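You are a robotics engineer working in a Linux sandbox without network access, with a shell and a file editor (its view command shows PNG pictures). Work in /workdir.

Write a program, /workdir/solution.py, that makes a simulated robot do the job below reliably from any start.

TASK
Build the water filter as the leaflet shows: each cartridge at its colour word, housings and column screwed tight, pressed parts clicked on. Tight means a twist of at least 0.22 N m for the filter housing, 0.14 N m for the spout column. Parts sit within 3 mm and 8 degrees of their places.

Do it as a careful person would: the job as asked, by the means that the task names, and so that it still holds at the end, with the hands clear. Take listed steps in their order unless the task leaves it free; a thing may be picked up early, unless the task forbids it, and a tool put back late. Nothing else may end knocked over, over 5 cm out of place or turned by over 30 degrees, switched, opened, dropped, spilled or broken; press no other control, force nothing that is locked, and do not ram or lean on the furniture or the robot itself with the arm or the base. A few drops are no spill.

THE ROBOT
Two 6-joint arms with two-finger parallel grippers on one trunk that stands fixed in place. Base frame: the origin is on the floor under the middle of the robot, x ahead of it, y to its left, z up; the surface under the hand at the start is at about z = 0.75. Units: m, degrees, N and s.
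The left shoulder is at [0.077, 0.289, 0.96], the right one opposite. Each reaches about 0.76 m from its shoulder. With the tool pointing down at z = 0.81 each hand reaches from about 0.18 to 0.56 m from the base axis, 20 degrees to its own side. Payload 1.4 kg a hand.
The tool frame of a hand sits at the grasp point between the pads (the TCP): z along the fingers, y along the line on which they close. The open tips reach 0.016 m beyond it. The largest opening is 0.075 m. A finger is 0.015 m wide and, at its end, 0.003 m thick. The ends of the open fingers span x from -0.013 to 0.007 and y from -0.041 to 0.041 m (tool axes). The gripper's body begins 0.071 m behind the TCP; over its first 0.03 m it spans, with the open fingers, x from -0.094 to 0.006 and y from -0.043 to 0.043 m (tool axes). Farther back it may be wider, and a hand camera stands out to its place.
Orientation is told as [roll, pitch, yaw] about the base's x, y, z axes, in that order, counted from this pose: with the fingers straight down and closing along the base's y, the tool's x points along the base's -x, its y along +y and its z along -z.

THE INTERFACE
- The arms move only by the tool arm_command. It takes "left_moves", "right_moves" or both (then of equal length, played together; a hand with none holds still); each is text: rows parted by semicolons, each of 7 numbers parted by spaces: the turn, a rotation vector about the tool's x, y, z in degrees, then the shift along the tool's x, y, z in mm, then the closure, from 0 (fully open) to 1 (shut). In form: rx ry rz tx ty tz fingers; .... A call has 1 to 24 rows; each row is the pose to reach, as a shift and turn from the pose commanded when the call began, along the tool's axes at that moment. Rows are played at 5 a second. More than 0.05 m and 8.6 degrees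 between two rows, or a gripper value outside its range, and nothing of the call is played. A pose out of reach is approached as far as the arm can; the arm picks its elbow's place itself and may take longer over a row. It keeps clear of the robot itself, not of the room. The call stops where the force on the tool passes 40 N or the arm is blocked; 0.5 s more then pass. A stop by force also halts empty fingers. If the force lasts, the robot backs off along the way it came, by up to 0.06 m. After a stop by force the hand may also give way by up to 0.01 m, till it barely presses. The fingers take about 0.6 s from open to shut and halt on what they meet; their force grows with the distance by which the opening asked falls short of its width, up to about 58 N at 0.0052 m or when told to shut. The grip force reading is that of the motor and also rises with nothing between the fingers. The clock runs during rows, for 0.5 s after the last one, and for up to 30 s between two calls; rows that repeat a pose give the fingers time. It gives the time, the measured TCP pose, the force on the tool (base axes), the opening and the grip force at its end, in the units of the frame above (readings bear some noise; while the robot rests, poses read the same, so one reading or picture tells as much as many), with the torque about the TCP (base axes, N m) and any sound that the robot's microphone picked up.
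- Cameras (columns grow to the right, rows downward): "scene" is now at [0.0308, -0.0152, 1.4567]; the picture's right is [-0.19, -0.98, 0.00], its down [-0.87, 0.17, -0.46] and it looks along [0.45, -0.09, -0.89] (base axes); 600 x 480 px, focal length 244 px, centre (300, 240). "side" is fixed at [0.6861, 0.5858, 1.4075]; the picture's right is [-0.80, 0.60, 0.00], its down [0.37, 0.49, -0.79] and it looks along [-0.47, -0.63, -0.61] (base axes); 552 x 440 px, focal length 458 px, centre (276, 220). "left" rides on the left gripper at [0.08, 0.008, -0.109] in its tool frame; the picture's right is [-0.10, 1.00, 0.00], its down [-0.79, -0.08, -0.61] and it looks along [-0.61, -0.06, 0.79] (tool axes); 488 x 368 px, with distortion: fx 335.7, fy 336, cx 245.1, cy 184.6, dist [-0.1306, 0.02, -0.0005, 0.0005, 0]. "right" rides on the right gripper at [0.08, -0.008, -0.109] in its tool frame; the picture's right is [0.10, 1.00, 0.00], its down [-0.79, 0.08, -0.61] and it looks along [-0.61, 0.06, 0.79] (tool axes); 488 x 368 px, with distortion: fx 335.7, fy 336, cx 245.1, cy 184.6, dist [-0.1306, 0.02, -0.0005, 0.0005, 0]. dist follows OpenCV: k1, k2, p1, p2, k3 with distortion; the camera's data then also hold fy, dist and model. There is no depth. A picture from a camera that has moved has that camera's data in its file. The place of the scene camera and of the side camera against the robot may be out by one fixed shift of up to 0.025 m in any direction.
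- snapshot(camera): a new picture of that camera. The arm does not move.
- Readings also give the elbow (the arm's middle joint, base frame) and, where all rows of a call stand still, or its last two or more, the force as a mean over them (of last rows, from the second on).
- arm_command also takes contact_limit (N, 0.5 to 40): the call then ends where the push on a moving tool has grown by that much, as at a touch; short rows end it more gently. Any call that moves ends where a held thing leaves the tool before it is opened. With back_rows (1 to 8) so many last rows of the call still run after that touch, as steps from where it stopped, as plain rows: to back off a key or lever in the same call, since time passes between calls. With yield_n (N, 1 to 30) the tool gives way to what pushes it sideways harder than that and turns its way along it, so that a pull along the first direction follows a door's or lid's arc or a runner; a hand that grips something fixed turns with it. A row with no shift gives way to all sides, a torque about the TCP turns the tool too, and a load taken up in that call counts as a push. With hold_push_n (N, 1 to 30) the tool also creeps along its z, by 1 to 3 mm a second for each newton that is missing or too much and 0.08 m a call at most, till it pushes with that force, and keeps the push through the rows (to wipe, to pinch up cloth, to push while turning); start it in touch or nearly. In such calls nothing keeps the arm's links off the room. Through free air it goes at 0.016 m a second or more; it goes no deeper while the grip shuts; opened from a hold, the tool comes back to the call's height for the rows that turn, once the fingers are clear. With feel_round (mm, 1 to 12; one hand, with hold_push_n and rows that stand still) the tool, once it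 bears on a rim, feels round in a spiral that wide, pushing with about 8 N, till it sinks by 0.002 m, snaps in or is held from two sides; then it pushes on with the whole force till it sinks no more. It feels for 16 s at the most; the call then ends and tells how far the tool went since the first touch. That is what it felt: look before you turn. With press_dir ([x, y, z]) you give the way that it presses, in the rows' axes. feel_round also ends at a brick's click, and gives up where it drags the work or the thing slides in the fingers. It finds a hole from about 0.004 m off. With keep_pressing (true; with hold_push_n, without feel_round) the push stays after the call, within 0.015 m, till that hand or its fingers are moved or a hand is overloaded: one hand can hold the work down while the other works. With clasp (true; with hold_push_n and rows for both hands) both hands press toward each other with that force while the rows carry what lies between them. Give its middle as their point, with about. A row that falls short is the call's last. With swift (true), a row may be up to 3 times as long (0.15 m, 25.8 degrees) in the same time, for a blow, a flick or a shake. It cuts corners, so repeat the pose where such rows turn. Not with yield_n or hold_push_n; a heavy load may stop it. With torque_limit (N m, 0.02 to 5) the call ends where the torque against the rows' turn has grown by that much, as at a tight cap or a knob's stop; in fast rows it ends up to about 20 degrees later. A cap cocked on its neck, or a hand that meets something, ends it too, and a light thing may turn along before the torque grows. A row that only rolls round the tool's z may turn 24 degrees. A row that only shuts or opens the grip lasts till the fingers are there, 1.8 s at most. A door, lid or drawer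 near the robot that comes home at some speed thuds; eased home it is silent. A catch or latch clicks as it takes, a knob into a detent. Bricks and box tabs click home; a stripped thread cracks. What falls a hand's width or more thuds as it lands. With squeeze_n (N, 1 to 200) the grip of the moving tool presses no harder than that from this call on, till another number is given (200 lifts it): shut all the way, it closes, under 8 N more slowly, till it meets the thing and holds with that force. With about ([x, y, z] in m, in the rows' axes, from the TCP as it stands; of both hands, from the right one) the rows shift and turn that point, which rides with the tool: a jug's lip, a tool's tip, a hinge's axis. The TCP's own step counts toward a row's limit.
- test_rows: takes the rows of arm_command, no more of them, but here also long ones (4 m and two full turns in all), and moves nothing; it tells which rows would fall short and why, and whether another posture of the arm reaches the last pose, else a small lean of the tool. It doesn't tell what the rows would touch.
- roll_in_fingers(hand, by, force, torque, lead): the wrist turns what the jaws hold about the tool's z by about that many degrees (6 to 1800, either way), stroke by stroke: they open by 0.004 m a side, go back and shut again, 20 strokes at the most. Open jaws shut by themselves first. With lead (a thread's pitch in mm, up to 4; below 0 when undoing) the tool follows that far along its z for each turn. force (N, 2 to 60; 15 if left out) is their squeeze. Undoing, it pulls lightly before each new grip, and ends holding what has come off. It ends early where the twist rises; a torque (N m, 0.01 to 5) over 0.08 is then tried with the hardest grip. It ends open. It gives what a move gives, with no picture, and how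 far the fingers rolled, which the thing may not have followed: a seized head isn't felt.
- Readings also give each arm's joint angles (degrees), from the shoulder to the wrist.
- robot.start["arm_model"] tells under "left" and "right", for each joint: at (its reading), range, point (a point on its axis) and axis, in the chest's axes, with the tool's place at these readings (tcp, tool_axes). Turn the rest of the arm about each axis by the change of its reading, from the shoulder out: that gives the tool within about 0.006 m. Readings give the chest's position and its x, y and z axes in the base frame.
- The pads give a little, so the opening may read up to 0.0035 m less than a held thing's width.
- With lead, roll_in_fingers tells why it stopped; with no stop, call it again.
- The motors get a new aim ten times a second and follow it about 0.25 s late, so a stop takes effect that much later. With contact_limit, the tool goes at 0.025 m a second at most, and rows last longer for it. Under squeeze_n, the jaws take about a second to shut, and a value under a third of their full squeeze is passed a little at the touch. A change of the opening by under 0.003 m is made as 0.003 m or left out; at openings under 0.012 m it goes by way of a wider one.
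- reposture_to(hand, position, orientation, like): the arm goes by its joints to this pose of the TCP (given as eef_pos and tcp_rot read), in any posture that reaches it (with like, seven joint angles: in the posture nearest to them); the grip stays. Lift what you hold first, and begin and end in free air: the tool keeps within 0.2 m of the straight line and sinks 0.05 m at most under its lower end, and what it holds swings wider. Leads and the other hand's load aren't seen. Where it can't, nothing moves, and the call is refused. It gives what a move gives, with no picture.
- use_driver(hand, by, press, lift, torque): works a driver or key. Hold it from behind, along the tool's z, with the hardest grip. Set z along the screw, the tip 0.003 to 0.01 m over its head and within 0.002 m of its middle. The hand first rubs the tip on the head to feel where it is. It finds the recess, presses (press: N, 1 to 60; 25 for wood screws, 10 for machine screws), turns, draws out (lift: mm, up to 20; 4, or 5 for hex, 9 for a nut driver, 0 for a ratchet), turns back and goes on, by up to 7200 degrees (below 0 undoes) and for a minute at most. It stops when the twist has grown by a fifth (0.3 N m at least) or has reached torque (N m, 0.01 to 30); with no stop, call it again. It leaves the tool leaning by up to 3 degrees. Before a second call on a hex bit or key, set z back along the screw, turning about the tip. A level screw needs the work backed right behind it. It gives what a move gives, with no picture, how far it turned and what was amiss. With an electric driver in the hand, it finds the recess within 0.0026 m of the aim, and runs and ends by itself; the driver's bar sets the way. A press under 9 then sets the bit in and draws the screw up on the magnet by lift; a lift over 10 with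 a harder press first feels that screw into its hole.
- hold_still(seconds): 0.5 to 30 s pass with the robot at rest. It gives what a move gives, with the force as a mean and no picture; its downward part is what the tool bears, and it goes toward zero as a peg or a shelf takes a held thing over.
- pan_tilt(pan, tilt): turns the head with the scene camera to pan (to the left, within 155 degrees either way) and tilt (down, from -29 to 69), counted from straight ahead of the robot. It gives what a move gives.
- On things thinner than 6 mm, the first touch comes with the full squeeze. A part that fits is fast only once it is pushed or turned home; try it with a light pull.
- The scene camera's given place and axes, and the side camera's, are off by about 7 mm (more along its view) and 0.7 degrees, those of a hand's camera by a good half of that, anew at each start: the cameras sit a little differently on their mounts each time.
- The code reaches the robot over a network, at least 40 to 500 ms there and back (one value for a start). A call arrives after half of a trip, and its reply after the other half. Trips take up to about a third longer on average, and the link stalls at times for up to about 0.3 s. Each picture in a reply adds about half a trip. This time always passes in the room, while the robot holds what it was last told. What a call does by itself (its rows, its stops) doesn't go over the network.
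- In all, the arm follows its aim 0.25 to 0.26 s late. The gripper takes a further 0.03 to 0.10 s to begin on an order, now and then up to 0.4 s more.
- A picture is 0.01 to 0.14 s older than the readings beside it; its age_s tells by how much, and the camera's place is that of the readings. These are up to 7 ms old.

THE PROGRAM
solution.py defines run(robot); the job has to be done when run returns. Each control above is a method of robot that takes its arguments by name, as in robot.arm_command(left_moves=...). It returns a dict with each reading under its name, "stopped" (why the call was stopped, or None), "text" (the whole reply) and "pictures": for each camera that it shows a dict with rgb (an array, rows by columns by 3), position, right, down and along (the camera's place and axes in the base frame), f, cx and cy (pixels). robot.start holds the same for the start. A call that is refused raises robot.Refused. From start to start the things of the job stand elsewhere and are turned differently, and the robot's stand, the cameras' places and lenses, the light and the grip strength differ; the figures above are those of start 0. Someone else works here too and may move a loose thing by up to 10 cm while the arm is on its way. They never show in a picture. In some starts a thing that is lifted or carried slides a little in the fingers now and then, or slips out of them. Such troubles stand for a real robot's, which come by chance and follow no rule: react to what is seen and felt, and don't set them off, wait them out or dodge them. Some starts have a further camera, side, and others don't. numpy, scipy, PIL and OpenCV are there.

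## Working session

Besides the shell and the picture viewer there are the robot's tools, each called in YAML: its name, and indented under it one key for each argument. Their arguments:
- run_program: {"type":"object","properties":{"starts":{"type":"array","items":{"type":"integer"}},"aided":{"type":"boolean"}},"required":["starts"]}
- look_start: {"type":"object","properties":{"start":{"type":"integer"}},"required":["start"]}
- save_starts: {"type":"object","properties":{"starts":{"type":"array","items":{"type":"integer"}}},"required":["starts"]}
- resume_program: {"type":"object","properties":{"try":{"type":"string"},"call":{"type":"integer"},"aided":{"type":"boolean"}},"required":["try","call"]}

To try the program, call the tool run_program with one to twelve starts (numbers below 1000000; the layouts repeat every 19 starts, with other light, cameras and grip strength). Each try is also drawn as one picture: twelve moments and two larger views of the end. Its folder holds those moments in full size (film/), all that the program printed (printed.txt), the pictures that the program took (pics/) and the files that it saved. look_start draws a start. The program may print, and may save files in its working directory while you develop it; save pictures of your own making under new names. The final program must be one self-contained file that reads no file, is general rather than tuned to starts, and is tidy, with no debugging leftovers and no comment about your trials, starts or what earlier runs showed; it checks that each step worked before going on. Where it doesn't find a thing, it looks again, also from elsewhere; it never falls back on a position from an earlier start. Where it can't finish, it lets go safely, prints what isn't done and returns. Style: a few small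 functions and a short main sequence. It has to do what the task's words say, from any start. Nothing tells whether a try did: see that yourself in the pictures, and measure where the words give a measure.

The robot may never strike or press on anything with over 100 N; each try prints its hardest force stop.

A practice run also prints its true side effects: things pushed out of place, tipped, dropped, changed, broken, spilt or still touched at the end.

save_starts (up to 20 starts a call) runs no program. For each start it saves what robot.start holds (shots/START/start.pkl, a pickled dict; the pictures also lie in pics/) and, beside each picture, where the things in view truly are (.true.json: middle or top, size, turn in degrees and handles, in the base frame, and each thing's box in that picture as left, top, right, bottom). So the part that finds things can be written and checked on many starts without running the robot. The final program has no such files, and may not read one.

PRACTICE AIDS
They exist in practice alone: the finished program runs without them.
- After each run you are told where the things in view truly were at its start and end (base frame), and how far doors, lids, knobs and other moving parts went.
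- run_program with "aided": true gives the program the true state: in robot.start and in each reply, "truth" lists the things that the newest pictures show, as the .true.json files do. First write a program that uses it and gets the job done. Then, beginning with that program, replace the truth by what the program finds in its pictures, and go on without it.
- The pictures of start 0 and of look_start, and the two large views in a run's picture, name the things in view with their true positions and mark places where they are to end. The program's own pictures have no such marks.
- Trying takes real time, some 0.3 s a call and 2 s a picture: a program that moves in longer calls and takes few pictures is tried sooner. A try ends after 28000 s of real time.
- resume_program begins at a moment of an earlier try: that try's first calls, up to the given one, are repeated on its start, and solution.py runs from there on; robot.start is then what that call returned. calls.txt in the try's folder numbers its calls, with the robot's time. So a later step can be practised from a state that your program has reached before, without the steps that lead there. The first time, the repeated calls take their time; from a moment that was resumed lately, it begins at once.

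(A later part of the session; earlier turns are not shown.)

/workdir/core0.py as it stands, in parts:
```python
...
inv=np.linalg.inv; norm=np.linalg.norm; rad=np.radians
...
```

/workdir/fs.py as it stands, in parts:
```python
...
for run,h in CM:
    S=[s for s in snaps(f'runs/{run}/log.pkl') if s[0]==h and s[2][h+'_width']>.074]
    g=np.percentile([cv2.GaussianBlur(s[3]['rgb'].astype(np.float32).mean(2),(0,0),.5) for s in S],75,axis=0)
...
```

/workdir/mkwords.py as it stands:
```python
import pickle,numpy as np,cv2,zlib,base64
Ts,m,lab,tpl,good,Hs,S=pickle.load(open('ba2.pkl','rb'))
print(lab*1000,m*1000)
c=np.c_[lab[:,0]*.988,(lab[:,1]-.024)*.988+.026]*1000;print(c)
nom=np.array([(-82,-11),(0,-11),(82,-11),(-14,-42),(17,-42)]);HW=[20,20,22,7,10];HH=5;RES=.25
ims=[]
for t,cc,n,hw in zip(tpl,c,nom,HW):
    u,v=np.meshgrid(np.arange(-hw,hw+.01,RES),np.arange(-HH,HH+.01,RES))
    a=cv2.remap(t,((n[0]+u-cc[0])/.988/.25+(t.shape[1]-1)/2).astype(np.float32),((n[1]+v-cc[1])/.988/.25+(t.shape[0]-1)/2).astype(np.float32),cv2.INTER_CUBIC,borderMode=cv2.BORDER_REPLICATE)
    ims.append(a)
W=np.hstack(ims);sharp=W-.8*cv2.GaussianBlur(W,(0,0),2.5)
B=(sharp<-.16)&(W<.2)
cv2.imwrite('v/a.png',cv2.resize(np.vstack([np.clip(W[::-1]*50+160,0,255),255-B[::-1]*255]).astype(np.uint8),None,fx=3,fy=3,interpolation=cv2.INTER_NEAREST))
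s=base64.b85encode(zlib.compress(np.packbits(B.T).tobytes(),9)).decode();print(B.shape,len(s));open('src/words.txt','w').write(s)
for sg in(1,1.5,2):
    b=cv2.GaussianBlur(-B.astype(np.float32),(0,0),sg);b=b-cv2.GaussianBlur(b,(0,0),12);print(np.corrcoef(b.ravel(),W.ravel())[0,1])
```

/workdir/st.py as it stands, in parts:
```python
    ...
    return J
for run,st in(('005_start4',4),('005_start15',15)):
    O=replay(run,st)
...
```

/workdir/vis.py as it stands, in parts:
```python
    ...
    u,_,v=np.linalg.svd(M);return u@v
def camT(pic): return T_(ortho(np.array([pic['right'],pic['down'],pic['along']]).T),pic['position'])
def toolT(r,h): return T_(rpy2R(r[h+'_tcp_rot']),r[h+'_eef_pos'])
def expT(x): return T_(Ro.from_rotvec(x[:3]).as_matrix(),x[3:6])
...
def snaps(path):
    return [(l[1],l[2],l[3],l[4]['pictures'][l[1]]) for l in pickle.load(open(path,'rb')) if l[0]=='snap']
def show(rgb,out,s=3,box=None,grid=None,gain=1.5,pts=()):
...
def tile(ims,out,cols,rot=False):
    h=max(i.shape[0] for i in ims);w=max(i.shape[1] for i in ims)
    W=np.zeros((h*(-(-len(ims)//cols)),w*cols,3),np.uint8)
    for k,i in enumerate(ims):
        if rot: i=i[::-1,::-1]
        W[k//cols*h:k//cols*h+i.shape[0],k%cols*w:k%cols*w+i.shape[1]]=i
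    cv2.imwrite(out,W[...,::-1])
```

View /workdir/v/a.png

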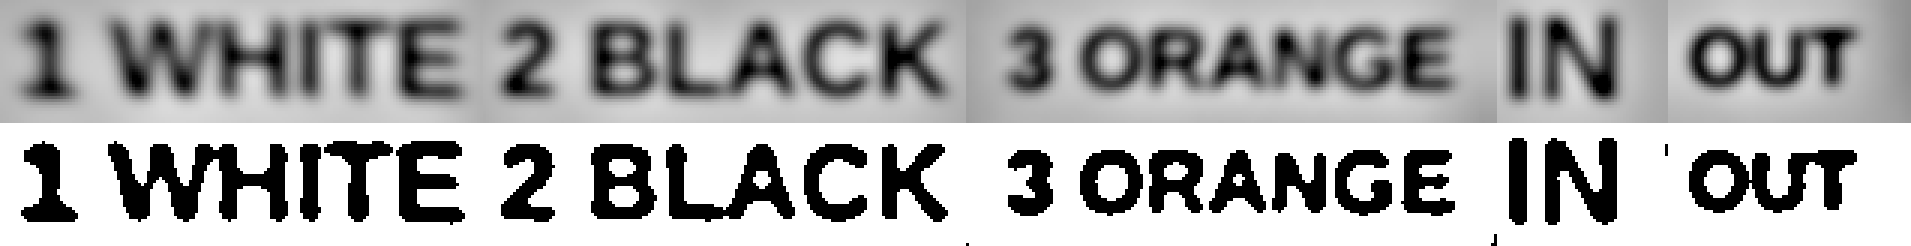

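```bash
cd /workdir && sed -i 's/nom=np.array(\[(-82,-11),(0,-11),(82,-11),(-14,-42),(17,-42)\]);HW=\[20,20,22,7,10\]/nom=np.array([(-82,-11),(0,-11),(82,-11),(-16,-42),(16,-42)]);HW=[20,20,20,6,8]/' mkwords.py && sed -i 's/^B=(sharp<-.16)&(W<.2)/B=(sharp<-.16)\&(W<.2);B[:3]=B[-3:]=0/' mkwords.py && python3 mkwords.py | tail -4 && cat > src/a_geometry.py <<'E'
"""Builds the three-stage water filter with both arms, guided by the hand cameras."""
import base64
import zlib

import cv2
import numpy as np
from numpy import radians as rad
from numpy.linalg import inv, norm
from scipy.spatial.transform import Rotation

MM = .001
UP = np.array([0., 0, 1])
TABLE = .75


# ---------------------------------------------------------------- frames and kinematics

def turn(axis, angle):
    """Rotation matrix about a coordinate axis."""
    i, j = (axis + 1) % 3, (axis + 2) % 3
    R = np.eye(3)
    R[i, i] = R[j, j] = np.cos(angle)
    R[j, i], R[i, j] = np.sin(angle), -np.sin(angle)
    return R


def frame(R=np.eye(3), p=(0, 0, 0)):
    T = np.eye(4)
    T[:3, :3], T[:3, 3] = R, p
    return T


def flat(x, y, z, yaw=0):
    """An upright frame."""
    return frame(turn(2, yaw), (x, y, z))


def twist(x):
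    return frame(cv2.Rodrigues(np.array(x[:3], float))[0], x[3:6])


def untwist(T):
    return np.r_[Rotation.from_matrix(T[:3, :3]).as_rotvec(), T[:3, 3]]


def carry(T, points):
    return np.asarray(points) @ T[:3, :3].T + T[:3, 3]


def unit(v):
    return v / (norm(v, axis=-1, keepdims=True) + 1e-12)


def spread(degrees, millimetres):
    """Covariance of a twist from the scatter of its turn and of its shift."""
    return np.diag(np.r_[rad(degrees) * np.ones(3), np.multiply(millimetres, MM) * np.ones(3)] ** 2)


DOWN = np.diag([-1., 1, -1])
UPPER_ARM, FOREARM, WRIST, PALM = .264, np.array([.245, 0, .06]), .074, np.array([.044, 0, .1663])
LOW, HIGH = rad([-140, -85, -62, -85, -84, -114]), rad([140, 115, 82, 85, 84, 114])


def tool(point, pitch=0, yaw=0):
    """Tool pose with the fingers leaning forward from straight down by pitch, toward the heading yaw (degrees)."""
    return frame(turn(2, rad(yaw)) @ turn(1, -rad(pitch)) @ DOWN, point)


def forward(q):
    """Tool pose, seen from the arm's first joint."""
    swing = turn(2, q[0])
    wrist = swing @ turn(1, q[1] + q[2] + q[3])
    R = wrist @ turn(2, q[4]) @ turn(0, q[5]) @ turn(1, np.pi / 2)
    arm = [.02, 0, 0] + turn(1, q[1])[:, 2] * UPPER_ARM + turn(1, q[1] + q[2]) @ FOREARM
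    return frame(R, swing @ arm + wrist[:, 0] * WRIST + R @ PALM)


def inverse(T):
    w = T[:3, 3] - T[:3, :3] @ PALM
    swing = np.arctan2(w[1], w[0])
    z = turn(2, -swing) @ T[:3, 2]
    pitch, yaw = np.arctan2(-z[2], z[0]), np.arcsin(z[1])
    out, up, fore = norm(w[:2]) - .02 - WRIST * np.cos(pitch), w[2] + WRIST * np.sin(pitch), norm(FOREARM)
    bend = np.arccos(np.clip((out ** 2 + up ** 2 - UPPER_ARM ** 2 - fore ** 2) / (2 * UPPER_ARM * fore), -1, 1))
    shoulder = np.arctan2(out, up) - np.arctan2(fore * np.sin(bend), UPPER_ARM + fore * np.cos(bend))
    elbow = bend - np.arctan2(FOREARM[0], FOREARM[2])
    roll = (turn(2, swing) @ turn(1, pitch) @ turn(2, yaw)).T @ T[:3, :3] @ turn(1, -np.pi / 2)
    return np.array([swing, shoulder, elbow, pitch - shoulder - elbow, yaw, np.arctan2(roll[2, 1], roll[1, 1])])

E
python3 - <<'E'
s=open('/workdir/src/words.txt').read()
lines='\n'.join("    '"+s[i:i+112]+"'" for i in range(0,len(s),112))
open('/workdir/src/b_words.py','w').write('''
# ---------------------------------------------------------------- the base and its print

DECK = 30 * MM
SOCKETS = [np.array([x, 26, 30]) * MM for x in (-82, 0, 82)]
INLET, OUTLET, PIN = (np.array([x, -38, 30]) * MM for x in (-41, 41, 100))
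LABELS = np.array([(-82, -11, 30), (0, -11, 30), (82, -11, 30), (-16, -42, 30), (16, -42, 30)]) * MM
# "1 WHITE", "2 BLACK", "3 ORANGE", "IN" and "OUT" as one strip of bits, four to the millimetre.
PRINT = (
'''+lines+''')
WORDS = np.unpackbits(np.frombuffer(zlib.decompress(base64.b85decode(PRINT)), np.uint8))[:597 * 41].reshape(-1, 41).T
WORDS = np.split(cv2.GaussianBlur(-WORDS.astype(np.float32), (0, 0), 2), [161, 322, 483, 532], axis=1)

''')
E
cat > src/c_view.py <<'E'

# ---------------------------------------------------------------- pictures

class View:
    """A hand camera's picture, the pose it was taken from and a mask of what is not hidden in it."""

    def __init__(self, picture, pose):
        self.rgb = cv2.GaussianBlur(picture['rgb'].astype(np.float32), (0, 0), .6)
        self.grey = np.log(self.rgb.mean(2) + 15)
        self.focal = np.array([picture['f'], picture['fy']])
        self.centre = np.array([picture['cx'], picture['cy']])
        self.lens = picture['dist'][:2]
        self.pose = pose
        self.clear = np.ones(self.grey.shape, np.uint8)

    def project(self, points, T=np.eye(4)):
        """Pixels of points that are given in the frame T."""
        seen = carry(inv(self.pose) @ T, points)
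        xy = np.clip(seen[..., :2] / np.maximum(seen[..., 2:], MM), -3, 3)
        r2 = (xy ** 2).sum(-1, keepdims=True)
        return xy * (1 + self.lens[0] * r2 + self.lens[1] * r2 ** 2) * self.focal + self.centre

    def hide(self, points, T=np.eye(4), margin=3):
        """Masks the convex body with these corners."""
        hull = cv2.convexHull(self.project(points, T).round().astype(np.int32))
        cv2.fillConvexPoly(self.clear, hull, 0)
        cv2.polylines(self.clear, [hull], True, 0, 2 * margin)

    def shows(self, pixels):
        return sample(self.clear, pixels, cv2.INTER_NEAREST, cv2.BORDER_CONSTANT) > 0

    def lettering(self, T, half, step):
        """The fine detail round the origin of T's plane, seen square on, and where that is in sight."""
        u, v = np.meshgrid(*(np.arange(-round(h / step), round(h / step) + 1) * step for h in half))
        pixels = self.project(np.dstack([u, v, 0 * u]), T)
        patch = sample(self.grey, pixels)
        return patch - cv2.GaussianBlur(patch, (0, 0), 3 * MM / step), self.shows(pixels)

    def edges(self, outline, T, reach):
        """Seeks each point of an outline across its edge. Gives the pixel, the normal there and the contrast."""
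        points, along, outward, cue = outline
        pixels = self.project(points, T)
        normal = unit(self.project(points + along * 1e-4, T) - pixels)[:, ::-1] * [1, -1]
        normal *= np.sign(((self.project(points + outward * 1e-4, T) - pixels) * normal).sum(1, keepdims=True))
        steps = np.arange(-reach - 1, reach + 1.1, .25)
        profile = sample(self.rgb, pixels[:, None] + steps[:, None] * normal[:, None], cv2.INTER_CUBIC)
        change = (profile[:, 6:] - profile[:, :-6]) / (profile.mean((1, 2), keepdims=True) + 15)
        rise = np.where(cue.any(1)[:, None], (change * cue[:, None]).sum(2), norm(change, axis=2))
        best = (rise * (1 - .3 * (steps[3:-3] / reach) ** 2)).argmax(1)
        rows = np.arange(len(best))
        for _ in range(3):
            best = np.clip(best, 1, rise.shape[1] - 2)
            best += np.stack([rise[rows, best + k] for k in (-1, 0, 1)]).argmax(0) - 1
        found = pixels + steps[best + 3, None] * normal
        inside = (best > 0) & (best < rise.shape[1] - 1)
        return found, normal, np.where(self.shows(pixels), np.maximum(rise[rows, best], 0) * inside, np.nan)


def sample(image, pixels, mode=cv2.INTER_LINEAR, border=cv2.BORDER_REPLICATE):
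    grid = pixels.astype(np.float32).reshape(-1, pixels.shape[-2], 2)
    return cv2.remap(image, grid, None, mode, borderMode=border).reshape(pixels.shape[:-1] + image.shape[2:])


def circle(centre, radius, cue, count=36):
    """Outline of a level circle: points, tangents, outward directions and the change of colour going outward."""
    angle = np.arange(count) * 2 * np.pi / count
    out = np.c_[np.cos(angle), np.sin(angle), 0 * angle]
    return centre + radius * out, out[:, [1, 0, 2]] * [-1, 1, 0], out, np.ones((count, 3)) * cue


def join(outlines):
    return tuple(np.vstack(column) for column in zip(*outlines))


def adjust(view, T, doubt, match, reaches):
    """Fits the pose T of a thing to what match() finds of it in the picture, within the covariance doubt.
    Gives the twist that corrects T, its covariance and the last misses in pixels."""
    x, prior = np.zeros(6), inv(doubt)
    for reach in reaches:
        points, pixels, normals, weights = match(T @ twist(x), reach)

        def miss(x):
            return ((view.project(points, T @ twist(x)) - pixels) * normals).sum(1)

        for scale in np.linspace(max(reach / 2, .5), max(reach / 6, .5), 4):
            misses = miss(x)
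            J = np.array([(miss(x + d * 1e-6) - misses) / 1e-6 for d in np.eye(6)])
            weighted = J * weights / (scale ** 2 + misses ** 2)
            left = inv(prior + weighted @ J.T)
            x = x - left @ (prior @ x + weighted @ misses)
    return x, left, miss(x)


def edge_matches(view, outline, T, reach):
    pixels, normals, contrast = view.edges(outline, T, reach)
    good = contrast > .05
    return outline[0][good], pixels[good], normals[good], np.minimum(contrast[good] / .3, 1) * .5


def peak(scores):
    """Height and place, finer than a cell, of the highest score."""
    y, x = np.unravel_index(scores[1:-1, 1:-1].argmax(), np.subtract(scores.shape, 2))
    near = scores[y:y + 3, x:x + 3]
    shift = [(a - c) / min(2 * (a + c - 2 * b), -1e-6) for a, b, c in (near[1], near[:, 1])]
    return near[1, 1], np.array([x + 1, y + 1]) + np.clip(shift, -1, 1)


def read_labels(view, base, reach):
    """The labels that are seen within reach of their places: (label, word, pixel)."""
    found = []
    for label, place in enumerate(LABELS):
        words = (0, 1, 2) if label < 3 else (label,)
        rows, columns = WORDS[label].shape
        patch, seen = view.lettering(base @ frame(p=place), np.array([columns - 1, rows - 1]) * MM / 8 + reach, MM / 4)
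        fits = [(*peak(cv2.matchTemplate(patch, WORDS[word], cv2.TM_CCOEFF_NORMED)), word) for word in words]
        score, at, word = max(fits, key=lambda fit: fit[0])
        x, y = at.round().astype(int)
        if score > (.55 if label < 3 else .7) and seen[y:y + rows, x:x + columns][6:-6, 6:-6].mean() > .9:
            shift = (at - np.subtract(patch.shape, (rows, columns))[::-1] / 2) * MM / 4
            found.append((label, word, view.project(place + [*shift, 0], base)))
    return found


def seek_base(view):
    """Searches a whole picture for the print of the base, in every heading. Gives a score and the pose."""
    ray = view.pose[:3, :3] @ unit(np.array([0, -.15, 1]))
    middle = view.pose[:3, 3] + ray * (TABLE + DECK - view.pose[2, 3]) / min(ray[2], -.4)
    middle[2] = TABLE + DECK
    plain, seen = view.lettering(frame(p=middle), (.3, .3), MM)
    words = [cv2.resize(word, None, fx=.25, fy=.25, interpolation=cv2.INTER_AREA) for word in WORDS]
    best = (0, None)
    for degrees in range(0, 360, 6):
        patch = cv2.warpAffine(plain * seen, cv2.getRotationMatrix2D((300, 300), degrees, 1), plain.shape)
        patch += np.random.default_rng(0).normal(0, .01, patch.shape).astype(np.float32)
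        maps = [cv2.matchTemplate(patch, word, cv2.TM_CCOEFF_NORMED) for word in words]
        maps[:3] = [np.max(maps[:3], 0)] * 3
        total = 0
        for scores, word, place, weight in zip(maps, words, LABELS, (1, 1, 1, .5, .5)):
            scores = cv2.GaussianBlur(cv2.dilate(np.maximum(scores - .3, 0), np.ones((7, 13))), (0, 0), 3)
            shift = np.c_[np.eye(2), np.subtract(word.shape[::-1], 1) / 2 - place[:2] / MM]
            total = total + weight * cv2.warpAffine(scores, shift, plain.shape)
        score, at = peak(total)
        if score > best[0]:
            best = (score, flat(*middle, rad(degrees)) @ flat(*(at - 300) * MM, -DECK))
    return best

E
cat > src/d_rig.py <<'E'

# ---------------------------------------------------------------- calibration

BRIGHTER = unit(np.ones(3))


def finger_outline():
    """The silhouette of the open fingers in the tool frame."""
    lines = []
    for side in (-1, 1):
        outer = [(7.4 - .08 * z, side * (37.5 + thick), z) for z, thick in ((10, 3), (4, 3.5), (-3, 4.2), (-10, 4.9))]
        inner = [(x, side * 37.5, z) for x, z in ((-10, 8.5), (-15, 2.5), (-21, -5.5), (-26, -13))]
        for line, out in ((outer, side), (inner, -side)):
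            lines.append((np.array(line) * MM, unit(np.gradient(line, axis=0)), np.tile([0, out, 0], (4, 1))))
        tip = [(6.3, side * y, 13.7) for y in (38.8, 39, 39.2)]
        lines.append((np.array(tip) * MM, np.tile([0, 1, 0], (3, 1)), np.tile([1, 0, 1], (3, 1))))
    return join([(*line, np.tile(BRIGHTER, (len(line[0]), 1))) for line in lines])


def finger_body(width, side):
    """Corners of one finger in the tool frame, as two convex pieces: its tip and its root."""
    def ring(z, near, far, thick):
        return [(x, side * (width / MM / 2 + y), z) for x in (near, far) for y in (0, thick)]
    knee = ring(-17, 9, -29, 6)
    return np.array(ring(14, 6.5, -6, 3) + knee) * MM, np.array(knee + ring(-52, 12, -54, 19)) * MM


class Rig:
    """Kalman filter for what the readings do not tell: for each arm the errors of its joints, of its root and of
    its camera's mount and a little play, and the place of the filter's base."""

    ARM = {'left': slice(0, 24), 'right': slice(24, 48)}
    ROOT = {'left': flat(.06, .3, .96), 'right': flat(.06, -.3, .96)}
    PLAY = np.diag(spread(.12, .45))

    def __init__(self):
        arm = np.r_[rad([1, 1.2, 1.2, 2, 2, 2]) ** 2, np.diag(spread(.6, 5)), np.diag(spread(.5, (4, 3, 5))), self.PLAY]
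        self.x = np.zeros(51)
        self.P = np.diag(np.r_[arm, arm, 1, 1, 1])
        self.words = np.zeros((3, 3))

    def tool(self, side, q, x=None):
        errors = (self.x if x is None else x)[self.ARM[side]]
        return self.ROOT[side] @ twist(errors[6:12]) @ forward(q + errors[:6]) @ twist(errors[18:])

    def joints(self, side, T):
        errors = self.x[self.ARM[side]]
        return inverse(inv(self.ROOT[side] @ twist(errors[6:12])) @ T @ inv(twist(errors[18:]))) - errors[:6]

    def mount(self, hand, x=None):
        return hand.mount @ twist((self.x if x is None else x)[self.ARM[hand.side]][12:18])

    def camera(self, hand, x=None):
        return self.tool(hand.side, hand.q, x) @ self.mount(hand, x)

    def base(self, x=None):
        x, y, yaw = (self.x if x is None else x)[48:]
        return flat(x, y, TABLE, yaw)

    def loosen_base(self, millimetres, degrees, pose=None):
        if pose is not None:
            self.x[48:] = *pose[:2, 3], np.arctan2(pose[1, 0], pose[0, 0])
        self.P[48:, 48:] += np.diag(np.diag(spread(degrees, millimetres))[[3, 4, 2]])

    def observe(self, view, sight, match, reaches, accept):
        """Updates the state from a thing whose pose in the camera's frame is sight(state)."""
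        seen = sight(self.x)
        H = np.array([untwist(inv(seen) @ sight(self.x + d * 1e-6)) / 1e-6 for d in np.eye(len(self.x))]).T
        doubt = H @ self.P @ H.T
        change, left, misses = adjust(view, view.pose @ seen, doubt, match, reaches)
        if not accept(misses) or change @ inv(doubt) @ change > 50:
            return False
        gain = self.P @ H.T @ inv(doubt)
        self.x = self.x + gain @ change
        self.P = self.P - gain @ (doubt - left) @ gain.T
        return True

    def see_fingers(self, hand, view, reaches):
        outline = finger_outline()
        done = self.observe(view, lambda x: inv(self.mount(hand, x)),
                            lambda T, reach: edge_matches(view, outline, T, reach), reaches,
                            lambda misses: (abs(misses) < 1.5).sum() >= len(outline[0]) - 1)
        view.pose = self.camera(hand)
        return done

    def see_base(self, hand, view, rims, reaches):
        """Fits the base by its labels and by these rims. True if it was seen well."""
        play = slice(self.ARM[hand.side].stop - 6, self.ARM[hand.side].stop)
        self.x[play] = self.P[play] = self.P[:, play] = 0
        self.P[play, play] = np.diag(self.PLAY)
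        labels = []

        def match(T, reach):
            labels[:] = read_labels(view, T, (reach + 1) * MM)
            found = [(LABELS[[label, label]], [pixel, pixel], np.eye(2), [3, 3]) for label, _, pixel in labels]
            return tuple(np.concatenate(column) for column in zip(*found, edge_matches(view, rims, T, min(reach, 5))))

        def accept(misses):
            return labels and abs(misses[:2 * len(labels)]).max() < 1.5 and len(labels) + (abs(misses) < .7).sum() / 30 > 2

        done = self.observe(view, lambda x: inv(self.camera(hand, x)) @ self.base(x), match, reaches, accept)
        view.pose = self.camera(hand)
        for label, word, _ in labels:
            if done and label < 3:
                self.words[word, label] += 1
        return done


def base_rims(places):
    """The edges of the collars of these sockets and ports."""
    rims = []
    for place in places:
        height, inner, outer, count = (14, 20, 23, 36) if place[1] > 0 else (11.2, 6.9, 10.5, 18)
        centre = place + UP * height * MM
        rims += [circle(centre, inner * MM, BRIGHTER, count), circle(centre, outer * MM, -BRIGHTER, count)]
    return join(rims)

E
cat > t1.py <<'E'
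import glob,pickle,time
for f in('a_geometry','b_words','c_view','d_rig'): exec(open(f'src/{f}.py').read())
np.set_printoptions(precision=2,suppress=True,linewidth=200)
def camT(p): u,_,v=np.linalg.svd(np.array([p['right'],p['down'],p['along']]).T);return frame(u@v,p['position'])
def toolT(r,h): return frame(Rotation.from_euler('xyz',r[h+'_tcp_rot'],degrees=True).as_matrix()@DOWN,r[h+'_eef_pos'])
class H: pass
for run,c in(('005_start4',(.45,-.04)),('005_start15',(.4,-.04))):
    S=[(l[1],l[2],l[3],l[4]['pictures'][l[1]]) for l in pickle.load(open(f'runs/{run}/log.pkl','rb')) if l[0]=='snap']
    rig=Rig();rims=base_rims(SOCKETS+[INLET,OUTLET]);known=False;n=0
    for side,tag,r,pic in S:
        h=H();h.side=side;h.mount=inv(toolT(S[[s[0] for s in S].index(side)][2],side))@camT(S[[s[0] for s in S].index(side)][3])
        h.q=inverse(inv(Rig.ROOT[side])@camT(pic)@inv(h.mount))-[rad(.07)*r['way'][0],0,0,0,0,0];v=View(pic,rig.camera(h));w=r[side+'_width']
        if tag=='w0.075': n=0
        if w>.074 and n<3: print('fingers',rig.see_fingers(h,v,(16,8,4,2)),rig.x[Rig.ARM[side]][12:18]*np.r_[[57.3]*3,[1000]*3])
        if tag!='base': continue
        for sd in(-1,1):
            for b in finger_body(w,sd): v.hide(b,rig.tool(side,h.q))
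        v.clear[295:]=0;n+=1
        if n>12: continue
        t=time.time()
        if n==1:
            sc,B=seek_base(v);print('seek',sc,B[:3,3],np.degrees(np.arctan2(B[1,0],B[0,0])),time.time()-t)
            if not known: rig.loosen_base(30,10,B);known=True
        pre=inv(rig.tool(side,h.q))@rig.base();t=time.time()
        ok=rig.see_base(h,v,rims,(25,10,4,2) if n<4 else(6,3,2));post=inv(rig.tool(side,h.q))@rig.base();e=untwist(pre@inv(post))
        print(side,ok,'%.2f'%(time.time()-t),np.degrees(e[:3]),e[3:]*1000,rig.x[48:]*[1000,1000,57.3],rig.x[Rig.ARM[side]][12:18]*np.r_[[57.3]*3,[1000]*3])
    print(rig.words)
E
python3 t1.py
```

```text
(41, 597) 1390
0.9403228906654206
0.9648108515410327
0.9741696221483848
fingers True [-0.03 -0.26  0.27 -2.62  1.27 -5.01]
fingers True [ 0.01 -0.32  0.27 -2.45  1.38 -5.03]
fingers True [ 0.05 -0.36  0.26 -2.34  1.5  -5.09]
seek 1.1283594 [ 0.45 -0.03  0.75] -90.00000000000001 3.384284496307373
right True 0.14 [0.75 1.86 1.53] [-5.24  1.66  3.9 ] [451.63 -45.   -88.35] [ 0.11 -0.37  0.26 -2.31  1.65 -5.11]
fingers True [ 0.14 -0.4   0.26 -2.23  1.73 -5.13]
right True 0.14 [-0.   -0.87  0.14] [-3.14  1.54  0.85] [452.07 -43.66 -91.36] [ 0.07 -0.3   0.28 -2.5   1.54 -5.08]
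fingers True [ 0.08 -0.32  0.28 -2.45  1.59 -5.1 ]
right True 0.14 [0.04 0.01 0.11] [-0.67 -1.01  0.11] [452.63 -43.27 -91.88] [ 0.06 -0.37  0.27 -2.32  1.51 -5.04]
right True 0.08 [ 0.04 -0.07  0.01] [ 0.22 -0.2   0.  ] [454.06 -42.86 -92.16] [ 0.06 -0.39  0.27 -2.26  1.53 -5.03]
right True 0.08 [ 0.05  0.03 -0.09] [ 0.08  0.43 -0.5 ] [454.63 -43.52 -92.27] [ 0.06 -0.4   0.27 -2.24  1.52 -5.03]
right True 0.08 [-0.04  0.07  0.12] [-0.01 -0.65  0.31] [454.15 -43.8  -92.11] [ 0.04 -0.36  0.27 -2.35  1.46 -5.02]
right True 0.07 [ 0.36 -0.16 -0.12] [-1.1  -0.37 -0.12] [452.88 -44.98 -91.7 ] [-0.21 -0.26  0.26 -2.61  0.78 -4.85]
right True 0.07 [-0.    0.12  0.02] [ 0.91 -0.04  0.16] [453.02 -44.82 -91.59] [-0.21 -0.25  0.27 -2.65  0.79 -4.85]
right True 0.07 [-0.1  -0.16 -0.04] [-1.8   1.28 -0.45] [451.53 -42.62 -90.72] [-0.25 -0.15  0.27 -2.91  0.69 -4.82]
right True 0.08 [0.21 0.1  0.1 ] [-0.27 -1.72  0.95] [450.51 -43.67 -90.74] [-0.27 -0.19  0.25 -2.8   0.59 -4.66]
right True 0.08 [-0.04  0.01 -0.14] [ 0.91  1.06 -0.77] [451.05 -44.13 -90.75] [-0.26 -0.17  0.25 -2.86  0.63 -4.63]
right True 0.07 [-0.09 -0.04  0.12] [-0.28 -0.16  0.6 ] [451.67 -44.68 -90.86] [-0.27 -0.15  0.25 -2.91  0.59 -4.6 ]
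fingers True [ 0.07  0.1   0.03  0.05  1.34 -3.55]
fingers True [ 0.2   0.15  0.03 -0.09  1.69 -3.64]
fingers True [ 0.3   0.16  0.03 -0.11  1.95 -3.69]
seek 1.3771158 [ 0.45 -0.04  0.75] -90.00000000000001 3.357588052749634
left True 0.15 [-1.09 -0.78  3.1 ] [-5.15 -3.13  3.96] [446.8  -39.08 -89.99] [ 0.28  0.16  0.04 -0.09  1.91 -3.68]
fingers True [ 0.36  0.17  0.04 -0.13  2.12 -3.72]
left True 0.14 [0.06 0.38 0.08] [ 1.14 -0.96  0.14] [446.61 -37.27 -89.85] [ 0.12  0.01  0.03  0.3   1.5  -3.62]
fingers False [ 0.12  0.01  0.03  0.3   1.5  -3.62]
left True 0.14 [ 0.08 -0.03 -0.06] [0.17 0.23 0.43] [446.02 -37.51 -89.63] [ 0.13  0.02  0.03  0.27  1.51 -3.64]
left True 0.07 [-0.23  0.04  0.3 ] [0.49 0.4  0.89] [446.07 -36.97 -89.62] [ 0.12  0.01  0.03  0.3   1.5  -3.67]
left True 0.07 [ 0.02 -0.29  0.06] [-0.53  1.26 -0.72] [446.89 -37.85 -89.75] [ 0.25  0.18  0.04 -0.16  1.87 -3.79]
left True 0.07 [-0.03  0.04 -0.04] [-0.39 -0.6   0.95] [447.04 -38.24 -89.84] [ 0.23  0.16  0.04 -0.1   1.8  -3.77]
left True 0.08 [0.   0.01 0.03] [ 0.89  0.09 -0.12] [446.9  -38.68 -89.85] [ 0.25  0.16  0.04 -0.11  1.85 -3.79]
left True 0.08 [ 0.02 -0.02  0.08] [ 0.07 -0.16 -0.35] [446.63 -38.64 -89.79] [ 0.28  0.18  0.05 -0.17  1.93 -3.81]
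left True 0.08 [0.14 0.03 0.19] [ 0.64 -2.25  0.6 ] [446.24 -37.09 -89.67] [ 0.28  0.18  0.04 -0.16  1.94 -3.86]
left True 0.08 [-0.12  0.02 -0.31] [-1.23  1.87 -0.13] [446.15 -37.18 -89.7 ] [ 0.27  0.17  0.05 -0.13  1.92 -3.82]
left True 0.08 [0.02 0.06 0.07] [ 1.77 -0.27 -0.13] [446.05 -37.45 -89.66] [ 0.27  0.15  0.05 -0.08  1.9  -3.85]
left True 0.08 [0.   0.03 0.08] [-0.41 -0.45  0.16] [445.86 -37.59 -89.61] [ 0.27  0.15  0.05 -0.09  1.92 -3.84]
[[15.  0.  0.]
 [ 0. 24.  0.]
 [ 0.  0. 19.]]
fingers True [  0.06  -0.13  -0.14  -1.4    0.31 -10.99]
fingers True [  0.16  -0.16  -0.15  -1.31   0.62 -11.32]
fingers False [  0.16  -0.16  -0.15  -1.31   0.62 -11.32]
seek 1.2322702 [ 0.4  -0.05  0.75] -90.00000000000001 2.8230366706848145
right True 0.13 [ 1.25 -1.26 -1.8 ] [ 1.67  1.97 -0.1 ] [404.76 -38.12 -91.13] [  0.12  -0.19  -0.16  -1.24   0.53 -11.3 ]
fingers True [  0.23  -0.23  -0.18  -1.14   0.83 -11.49]
right True 0.13 [ 0.06  0.19 -0.12] [0.87 0.46 0.77] [404.64 -36.41 -90.51] [  0.2   -0.33  -0.2   -0.87   0.78 -11.54]
fingers True [  0.23  -0.34  -0.2   -0.82   0.88 -11.62]
right True 0.13 [-0.09 -0.07  0.07] [-0.76  0.03  0.12] [405.22 -36.5  -90.75] [  0.29  -0.31  -0.19  -0.91   1.04 -11.64]
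right True 0.07 [-0.08 -0.11  0.11] [-0.15  0.38 -0.22] [404.14 -36.97 -90.75] [  0.33  -0.27  -0.19  -1.01   1.14 -11.66]
right True 0.07 [ 0.03  0.01 -0.15] [-0.06  0.57 -0.44] [404.01 -35.44 -90.57] [  0.34  -0.25  -0.19  -1.08   1.16 -11.67]
right True 0.07 [-0.1   0.03  0.12] [-0.09  0.05  0.82] [403.42 -33.02 -90.32] [  0.31  -0.26  -0.19  -1.04   1.08 -11.67]
right True 0.07 [ 0.13 -0.05 -0.05] [-0.74  0.41 -0.03] [404.04 -35.49 -90.64] [  0.27  -0.18  -0.19  -1.26   0.99 -11.66]
right True 0.06 [ 0.26  0.21 -0.03] [ 1.3  -0.54 -0.08] [402.64 -35.65 -90.13] [  0.24  -0.15  -0.19  -1.34   0.9  -11.63]
right True 0.05 [-0.19 -0.06  0.11] [ 0.04  0.89 -0.01] [402.12 -34.8  -89.94] [  0.17  -0.09  -0.2   -1.49   0.72 -11.59]
right True 0.06 [ 0.19  0.09 -0.09] [-0.4  -0.38  0.31] [401.48 -34.49 -89.84] [  0.14  -0.13  -0.21  -1.37   0.62 -11.55]
right True 0.05 [-0.13 -0.04 -0.03] [0.33 0.98 0.11] [400.58 -31.97 -89.47] [  0.1   -0.11  -0.22  -1.42   0.53 -11.52]
right True 0.05 [0.22 0.06 0.1 ] [ 0.79 -1.08 -0.4 ] [400.94 -31.88 -89.36] [  0.13  -0.09  -0.22  -1.46   0.61 -11.59]
fingers True [-0.09  0.06  0.32 -0.8   3.59  5.59]
fingers True [-0.    0.17  0.35 -1.1   3.83  5.52]
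fingers True [ 0.1   0.23  0.36 -1.24  4.08  5.5 ]
seek 0.85692716 [ 0.39 -0.05  0.75] -90.00000000000001 2.335162401199341
left False 0.10 [0. 0. 0.] [0. 0. 0.] [400.94 -31.88 -89.36] [ 0.1   0.23  0.36 -1.24  4.08  5.5 ]
fingers True [ 0.18  0.27  0.38 -1.36  4.28  5.49]
left False 0.10 [0. 0. 0.] [0. 0. 0.] [400.94 -31.88 -89.36] [ 0.18  0.27  0.38 -1.36  4.28  5.49]
fingers True [ 0.22  0.32  0.38 -1.5   4.38  5.49]
left False 0.10 [0. 0. 0.] [0. 0. 0.] [400.94 -31.88 -89.36] [ 0.22  0.32  0.38 -1.5   4.38  5.49]
left False 0.05 [ 0.  0. -0.] [0. 0. 0.] [400.94 -31.88 -89.36] [ 0.22  0.32  0.38 -1.5   4.38  5.49]
left False 0.05 [0. 0. 0.] [0. 0. 0.] [400.94 -31.88 -89.36] [ 0.22  0.32  0.38 -1.5   4.38  5.49]
left False 0.05 [ 0.  0. -0.] [-0. -0.  0.] [400.94 -31.88 -89.36] [ 0.22  0.32  0.38 -1.5   4.38  5.49]
left False 0.05 [-0. -0. -0.] [ 0. -0. -0.] [400.94 -31.88 -89.36] [ 0.22  0.32  0.38 -1.5   4.38  5.49]
left False 0.05 [ 0. -0.  0.] [-0.  0.  0.] [400.94 -31.88 -89.36] [ 0.22  0.32  0.38 -1.5   4.38  5.49]
left False 0.05 [-0.  0.  0.] [-0.  0.  0.] [400.94 -31.88 -89.36] [ 0.22  0.32  0.38 -1.5   4.38  5.49]
left False 0.05 [-0.  0.  0.] [0. 0. 0.] [400.94 -31.88 -89.36] [ 0.22  0.32  0.38 -1.5   4.38  5.49]
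left False 0.05 [-0. -0. -0.] [0. 0. 0.] [400.94 -31.88 -89.36] [ 0.22  0.32  0.38 -1.5   4.38  5.49]
left False 0.05 [0. 0. 0.] [-0.  0.  0.] [400.94 -31.88 -89.36] [ 0.22  0.32  0.38 -1.5   4.38  5.49]
[[ 9.  0.  0.]
 [ 0. 11.  0.]
 [ 0.  0.  5.]]
```

```bash
cd /workdir && python3 - <<'E'
import re
p='src/c_view.py';s=open(p).read()
s=s.replace('''def adjust(view, T, doubt, match, reaches):''','''def adjust(view, T, doubt, match, reaches, guess=None):''')
s=s.replace('''    x, prior = np.zeros(6), inv(doubt)
''','''    x, prior = untwist(inv(T) @ (T if guess is None else guess)), inv(doubt)
''')
open(p,'w').write(s)
p='src/d_rig.py';s=open(p).read()
s=s.replace("def observe(self, view, sight, match, reaches, accept):","def observe(self, view, sight, match, reaches, accept, guess=None):")
s=s.replace("doubt, match, reaches)\n        if not","doubt, match, reaches, guess)\n        if not")
s=s.replace("def see_base(self, hand, view, rims, reaches):","def see_base(self, hand, view, rims, reaches, guess=None):")
s=s.replace("self.base(x), match, reaches, accept)","self.base(x), match, reaches, accept, guess)")
s=s.replace('''            return tuple(np.concatenate(column) for column in zip(*found, edge_matches(view, rims, T, min(reach, 5))))
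''','''            if reach < 6 or not found:
                found.append(edge_matches(view, rims, T, reach))
            return tuple(np.concatenate(column) for column in zip(*found))
''')
open(p,'w').write(s)
E
cat > t2.py <<'E'
exec(open('t1.py').read().split('for run,c')[0])
import json
for s in range(19):
  r=pickle.load(open(f'shots/{s}/start.pkl','rb'));b=[t for t in json.load(open(f'shots/{s}/pics/000_scene.true.json'))['things'] if t['name']=='filter base']
  if not b: continue
  b=b[0];B0=flat(*b['centre'][:2],.75,rad(b['yaw']))
  for side in('left','right'):
    rig=Rig();pic=r['pictures'][side];h=H();h.side=side;h.mount=inv(toolT(r,side))@camT(pic);h.q=inverse(inv(Rig.ROOT[side])@toolT(r,side));v=View(pic,rig.camera(h))
    f=rig.see_fingers(h,v,(16,8,4,2))
    for sd in(-1,1):
        for bb in finger_body(.075,sd): v.hide(bb,rig.tool(side,h.q))
    v.clear[295:]=0;vis=v.shows(v.project(LABELS,B0))
    if vis.sum()<2: print(s,side,f);continue
    sc,B=seek_base(v);rig.loosen_base(30,10,B);ok=rig.see_base(h,v,base_rims(SOCKETS+[INLET,OUTLET]),(12,5,3,2),B)
    print(s,side,f,vis*1,'%.2f'%sc,(B[:2,3]-B0[:2,3])*1000,np.degrees(untwist(inv(B0)@B)[2]).round(),ok,(rig.base()[:2,3]-B0[:2,3])*1000,rig.words.sum())
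E
python3 t2.py
```

```text
0 left True [1 1 0 1 1] 1.04 [ 15.02 -34.83] -0.0 True [-20.15  -4.23] 2.0
0 right True [1 1 1 1 1] 1.74 [-12.09 -12.13] -0.0 True [4.5  0.79] 3.0
1 left True
1 right True [0 0 0 1 1] 1.05 [-285.64 -299.16] 180.0 False [-285.64 -299.16] 0.0
2 left True
2 right True [0 1 1 1 1] 1.54 [-5.45  3.42] -0.0 True [-5.63  2.9 ] 2.0
3 left True [0 1 1 1 1] 1.14 [ 5.12 -3.42] -0.0 True [-0.04  4.67] 2.0
3 right False [1 1 1 1 1] 1.26 [-56.63   0.02] 174.0 True [-51.76   7.56] 2.0
4 left True [1 1 1 1 1] 1.16 [ 3.44 -2.78] -0.0 True [-0.79  5.9 ] 2.0
4 right True [1 1 1 0 1] 1.41 [-13.93   8.91] -0.0 True [-3.17  0.19] 2.0
5 left True [1 1 1 1 1] 1.46 [-12.63  19.47] 3.0 True [13.66 -3.07] 3.0
5 right True [1 1 1 1 1] 1.45 [6.34 1.61] 3.0 True [-2.38  3.58] 3.0
6 left True
6 right True [1 1 1 1 1] 1.46 [-6.4   6.08] -0.0 True [ 4.63 -4.95] 3.0
7 left True
7 right False [0 1 0 1 1] 1.07 [-308.47 -253.48] 179.0 False [-308.47 -253.48] 0.0
8 left True
8 right False [1 0 1 0 0] 1.02 [-106.59  -16.16] -177.0 True [-78.64   2.46] 3.0
9 left True
9 right True
10 left True
10 right True [1 0 1 1 1] 1.14 [-90.72   4.16] -174.0 False [-90.72   4.16] 0.0
11 left True [1 1 1 1 1] 1.27 [  0.99 -11.54] -0.0 True [-18.79  -4.99] 2.0
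11 right True
12 left True [0 1 1 1 1] 1.17 [-67.41   1.2 ] -174.0 True [-29.32   2.18] 3.0
12 right False [1 1 1 1 1] 1.26 [-13.87  -7.03] -0.0 True [-1.81  3.76] 2.0
13 left True
13 right True [0 1 0 0 1] 1.01 [-167.7 -646.4] -96.0 False [-167.7 -646.4] 0.0
14 left True
14 right True
15 left False [1 1 1 1 1] 1.30 [ -8.9  -15.24] -0.0 True [-7.48  6.85] 2.0
15 right False [1 1 1 1 1] 1.52 [ -4.13 -13.12] -0.0 True [ 8.88 -1.72] 3.0
16 left True
16 right False [1 1 1 1 1] 1.13 [-82.94  34.8 ] -176.0 False [-82.94  34.8 ] 0.0
17 left True
17 right True [1 1 1 1 1] 1.23 [-84.96  16.33] 180.0 True [-45.52  17.1 ] 2.0
18 left False
18 right True [0 1 1 1 1] 1.25 [-88.79  -0.99] 180.0 True [-40.4  -10.09] 2.0
```

```bash
cd /workdir && python3 - <<'E'
p='src/c_view.py';s=open(p).read()
a=s.index('def seek_base');
s=s[:a]+'''def seek_base(view):
    """Searches a whole picture for the collars and the print of the base, in every heading. Gives the best pose."""
    ray = view.pose[:3, :3] @ unit(np.array([0, -.15, 1]))
    middle = view.pose[:3, 3] + ray * (TABLE + DECK - view.pose[2, 3]) / min(ray[2], -.4)
    grain = np.random.default_rng(0).normal(0, .012, (501, 501)).astype(np.float32)

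    def spun(image, degrees):
        return cv2.warpAffine(image, cv2.getRotationMatrix2D((250, 250), degrees, 1), image.shape)

    def likeness(patch, template):
        template = cv2.GaussianBlur(template.astype(np.float32), (0, 0), .8)
        scores = cv2.matchTemplate(patch + grain, template - cv2.GaussianBlur(template, (0, 0), 3), cv2.TM_CCOEFF_NORMED)
        scores = np.pad(np.maximum(scores - .25, 0), [(n // 2, (n - 1) // 2) for n in template.shape])
        return cv2.GaussianBlur(cv2.dilate(scores, np.ones((9, 9))), (0, 0), 3)

    deck, rims = (np.multiply(*view.lettering(flat(*middle[:2], TABLE + z), (.25, .25), MM)) for z in (DECK, .043))
    radius = norm(np.mgrid[-27:28, -27:28], axis=0)
    socket = likeness(rims, np.interp(radius, (19.5, 20.5, 22.5, 23.5), (0, 1, 1, .5)))
    port = likeness(rims, np.interp(radius[14:-14, 14:-14], (6.5, 7.5, 10, 11), (0, 1, 1, .6)))
    words = [np.pad(cv2.resize(word, None, fx=.25, fy=.25, interpolation=cv2.INTER_AREA), 3) for word in WORDS]
    best = (-1, None)
    for degrees in range(0, 360, 5):
        maps = [likeness(spun(deck, degrees), word) for word in words]
        maps = [np.max(maps[:3], 0)] * 3 + [m / 2 for m in maps[3:]] + [spun(socket, degrees)] * 3 + [spun(port, degrees)] * 2
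        total = sum(cv2.warpAffine(m, np.c_[np.eye(2), -place[:2] / MM], m.shape)
                    for m, place in zip(maps, [*LABELS, *SOCKETS, INLET, OUTLET]))
        score, at = peak(total)
        if score > best[0]:
            best = score, flat(*middle[:2], TABLE, rad(degrees)) @ flat(*(at - 250) * MM, 0)
    return best

'''
s=s.replace("found.append((label, word, view.project(place + [*shift, 0], base)))","found.append((label, word, view.project(place + [*shift, 0], base)));SC.append(round(float(score),2))").replace("    found = []\n    for label","    found = [];SC.clear()\n    for label")
open(p,'w').write('SC=[]\n'+s)
E
sed -i 's/,rig.words.sum())/,SC)/; s/if vis.sum()<2: print(s,side,f);continue/if vis.sum()<2: continue/' t2.py; time python3 t2.py
```

```text
0 left True [1 1 0 1 1] 1.91 [ 14.88 -34.41] -0.0 True [-20.07  -4.68] [0.91, 0.91, 0.91, 0.94]
0 right True [1 1 1 1 1] 4.41 [-11.82 -12.06] -0.0 True [4.53 0.77] [0.89, 0.91, 0.91, 0.93, 0.94]
1 right True [0 0 0 1 1] 1.12 [-311.86 -241.89] -175.0 False [-311.86 -241.89] [0.69, 0.69, 0.68]
2 right True [0 1 1 1 1] 3.43 [-5.   3.4] -0.0 True [-5.5   2.98] [0.84, 0.87, 0.92, 0.91]
3 left True [0 1 1 1 1] 2.26 [ 4.07 -3.89] -0.0 True [0.1  4.52] [0.77, 0.8, 0.8, 0.83]
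3 right False [1 1 1 1 1] 2.44 [27.53 19.19] -5.0 True [-8.58 -9.02] [0.82, 0.85, 0.85, 0.89]
4 left True [1 1 1 1 1] 2.78 [ 1.98 -2.24] -0.0 True [-0.88  5.97] [0.79, 0.8, 0.83, 0.83]
4 right True [1 1 1 0 1] 3.76 [-13.65   8.65] -0.0 True [-3.15  0.16] [0.81, 0.86, 0.88, 0.89]
5 left True [1 1 1 1 1] 3.16 [-12.22  19.73] 2.0 True [13.61 -3.5 ] [0.87, 0.81, 0.79, 0.81, 0.83]
5 right True [1 1 1 1 1] 4.37 [6.87 2.48] 2.0 True [-2.4   3.68] [0.84, 0.81, 0.78, 0.79, 0.8]
6 right True [1 1 1 1 1] 4.01 [-6.16  5.07] -0.0 True [ 4.93 -4.86] [0.82, 0.86, 0.85, 0.87, 0.9]
7 right False [0 1 0 1 1] 1.36 [-309.26 -252.34] 179.0 False [-309.26 -252.34] [0.67, 0.67, 0.65]
8 right False [1 0 1 0 0] 2.71 [-22.43  -6.26] 2.0 True [2.07 2.89] [0.8, 0.76]
10 right True [1 0 1 1 1] 3.53 [-9.81 12.12] 5.0 True [-9.04  6.63] [0.85, 0.85, 0.91, 0.91]
11 left True [1 1 1 1 1] 3.33 [  1.07 -12.19] -0.0 True [-19.04  -4.98] [0.83, 0.83, 0.82, 0.85]
12 left True [0 1 1 1 1] 2.23 [14.3   5.17] -0.0 True [1.25 6.18] [0.78, 0.83, 0.85]
12 right False [1 1 1 1 1] 3.21 [-13.57  -6.72] -0.0 True [-2.47  3.33] [0.81, 0.85, 0.86, 0.87]
13 right True [0 1 0 0 1] 1.13 [-280.09 -230.41] 175.0 True [-275.03 -234.89] [0.65, 0.66, 0.64]
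15 left False [1 1 1 1 1] 2.72 [ -9.31 -14.97] -0.0 True [-7.28  6.89] [0.88, 0.87, 0.87, 0.91]
15 right False [1 1 1 1 1] 3.39 [ -4.09 -12.75] -0.0 True [ 8.78 -1.71] [0.81, 0.84, 0.86, 0.88, 0.88]
16 right False [1 1 1 1 1] 1.80 [-75.81  30.89] -177.0 False [-75.81  30.89] [0.68, 0.65, 0.68]
17 right True [1 1 1 1 1] 3.05 [-0.65 17.53] -0.0 True [-16.3    4.47] [0.79, 0.84, 0.84, 0.85]
18 right True [0 1 1 1 1] 3.14 [-4.97 -0.56] -0.0 True [-5.92  4.23] [0.8, 0.8, 0.81, 0.85]
real	1m9.594s
user	1m24.996s
sys	0m8.143s
```

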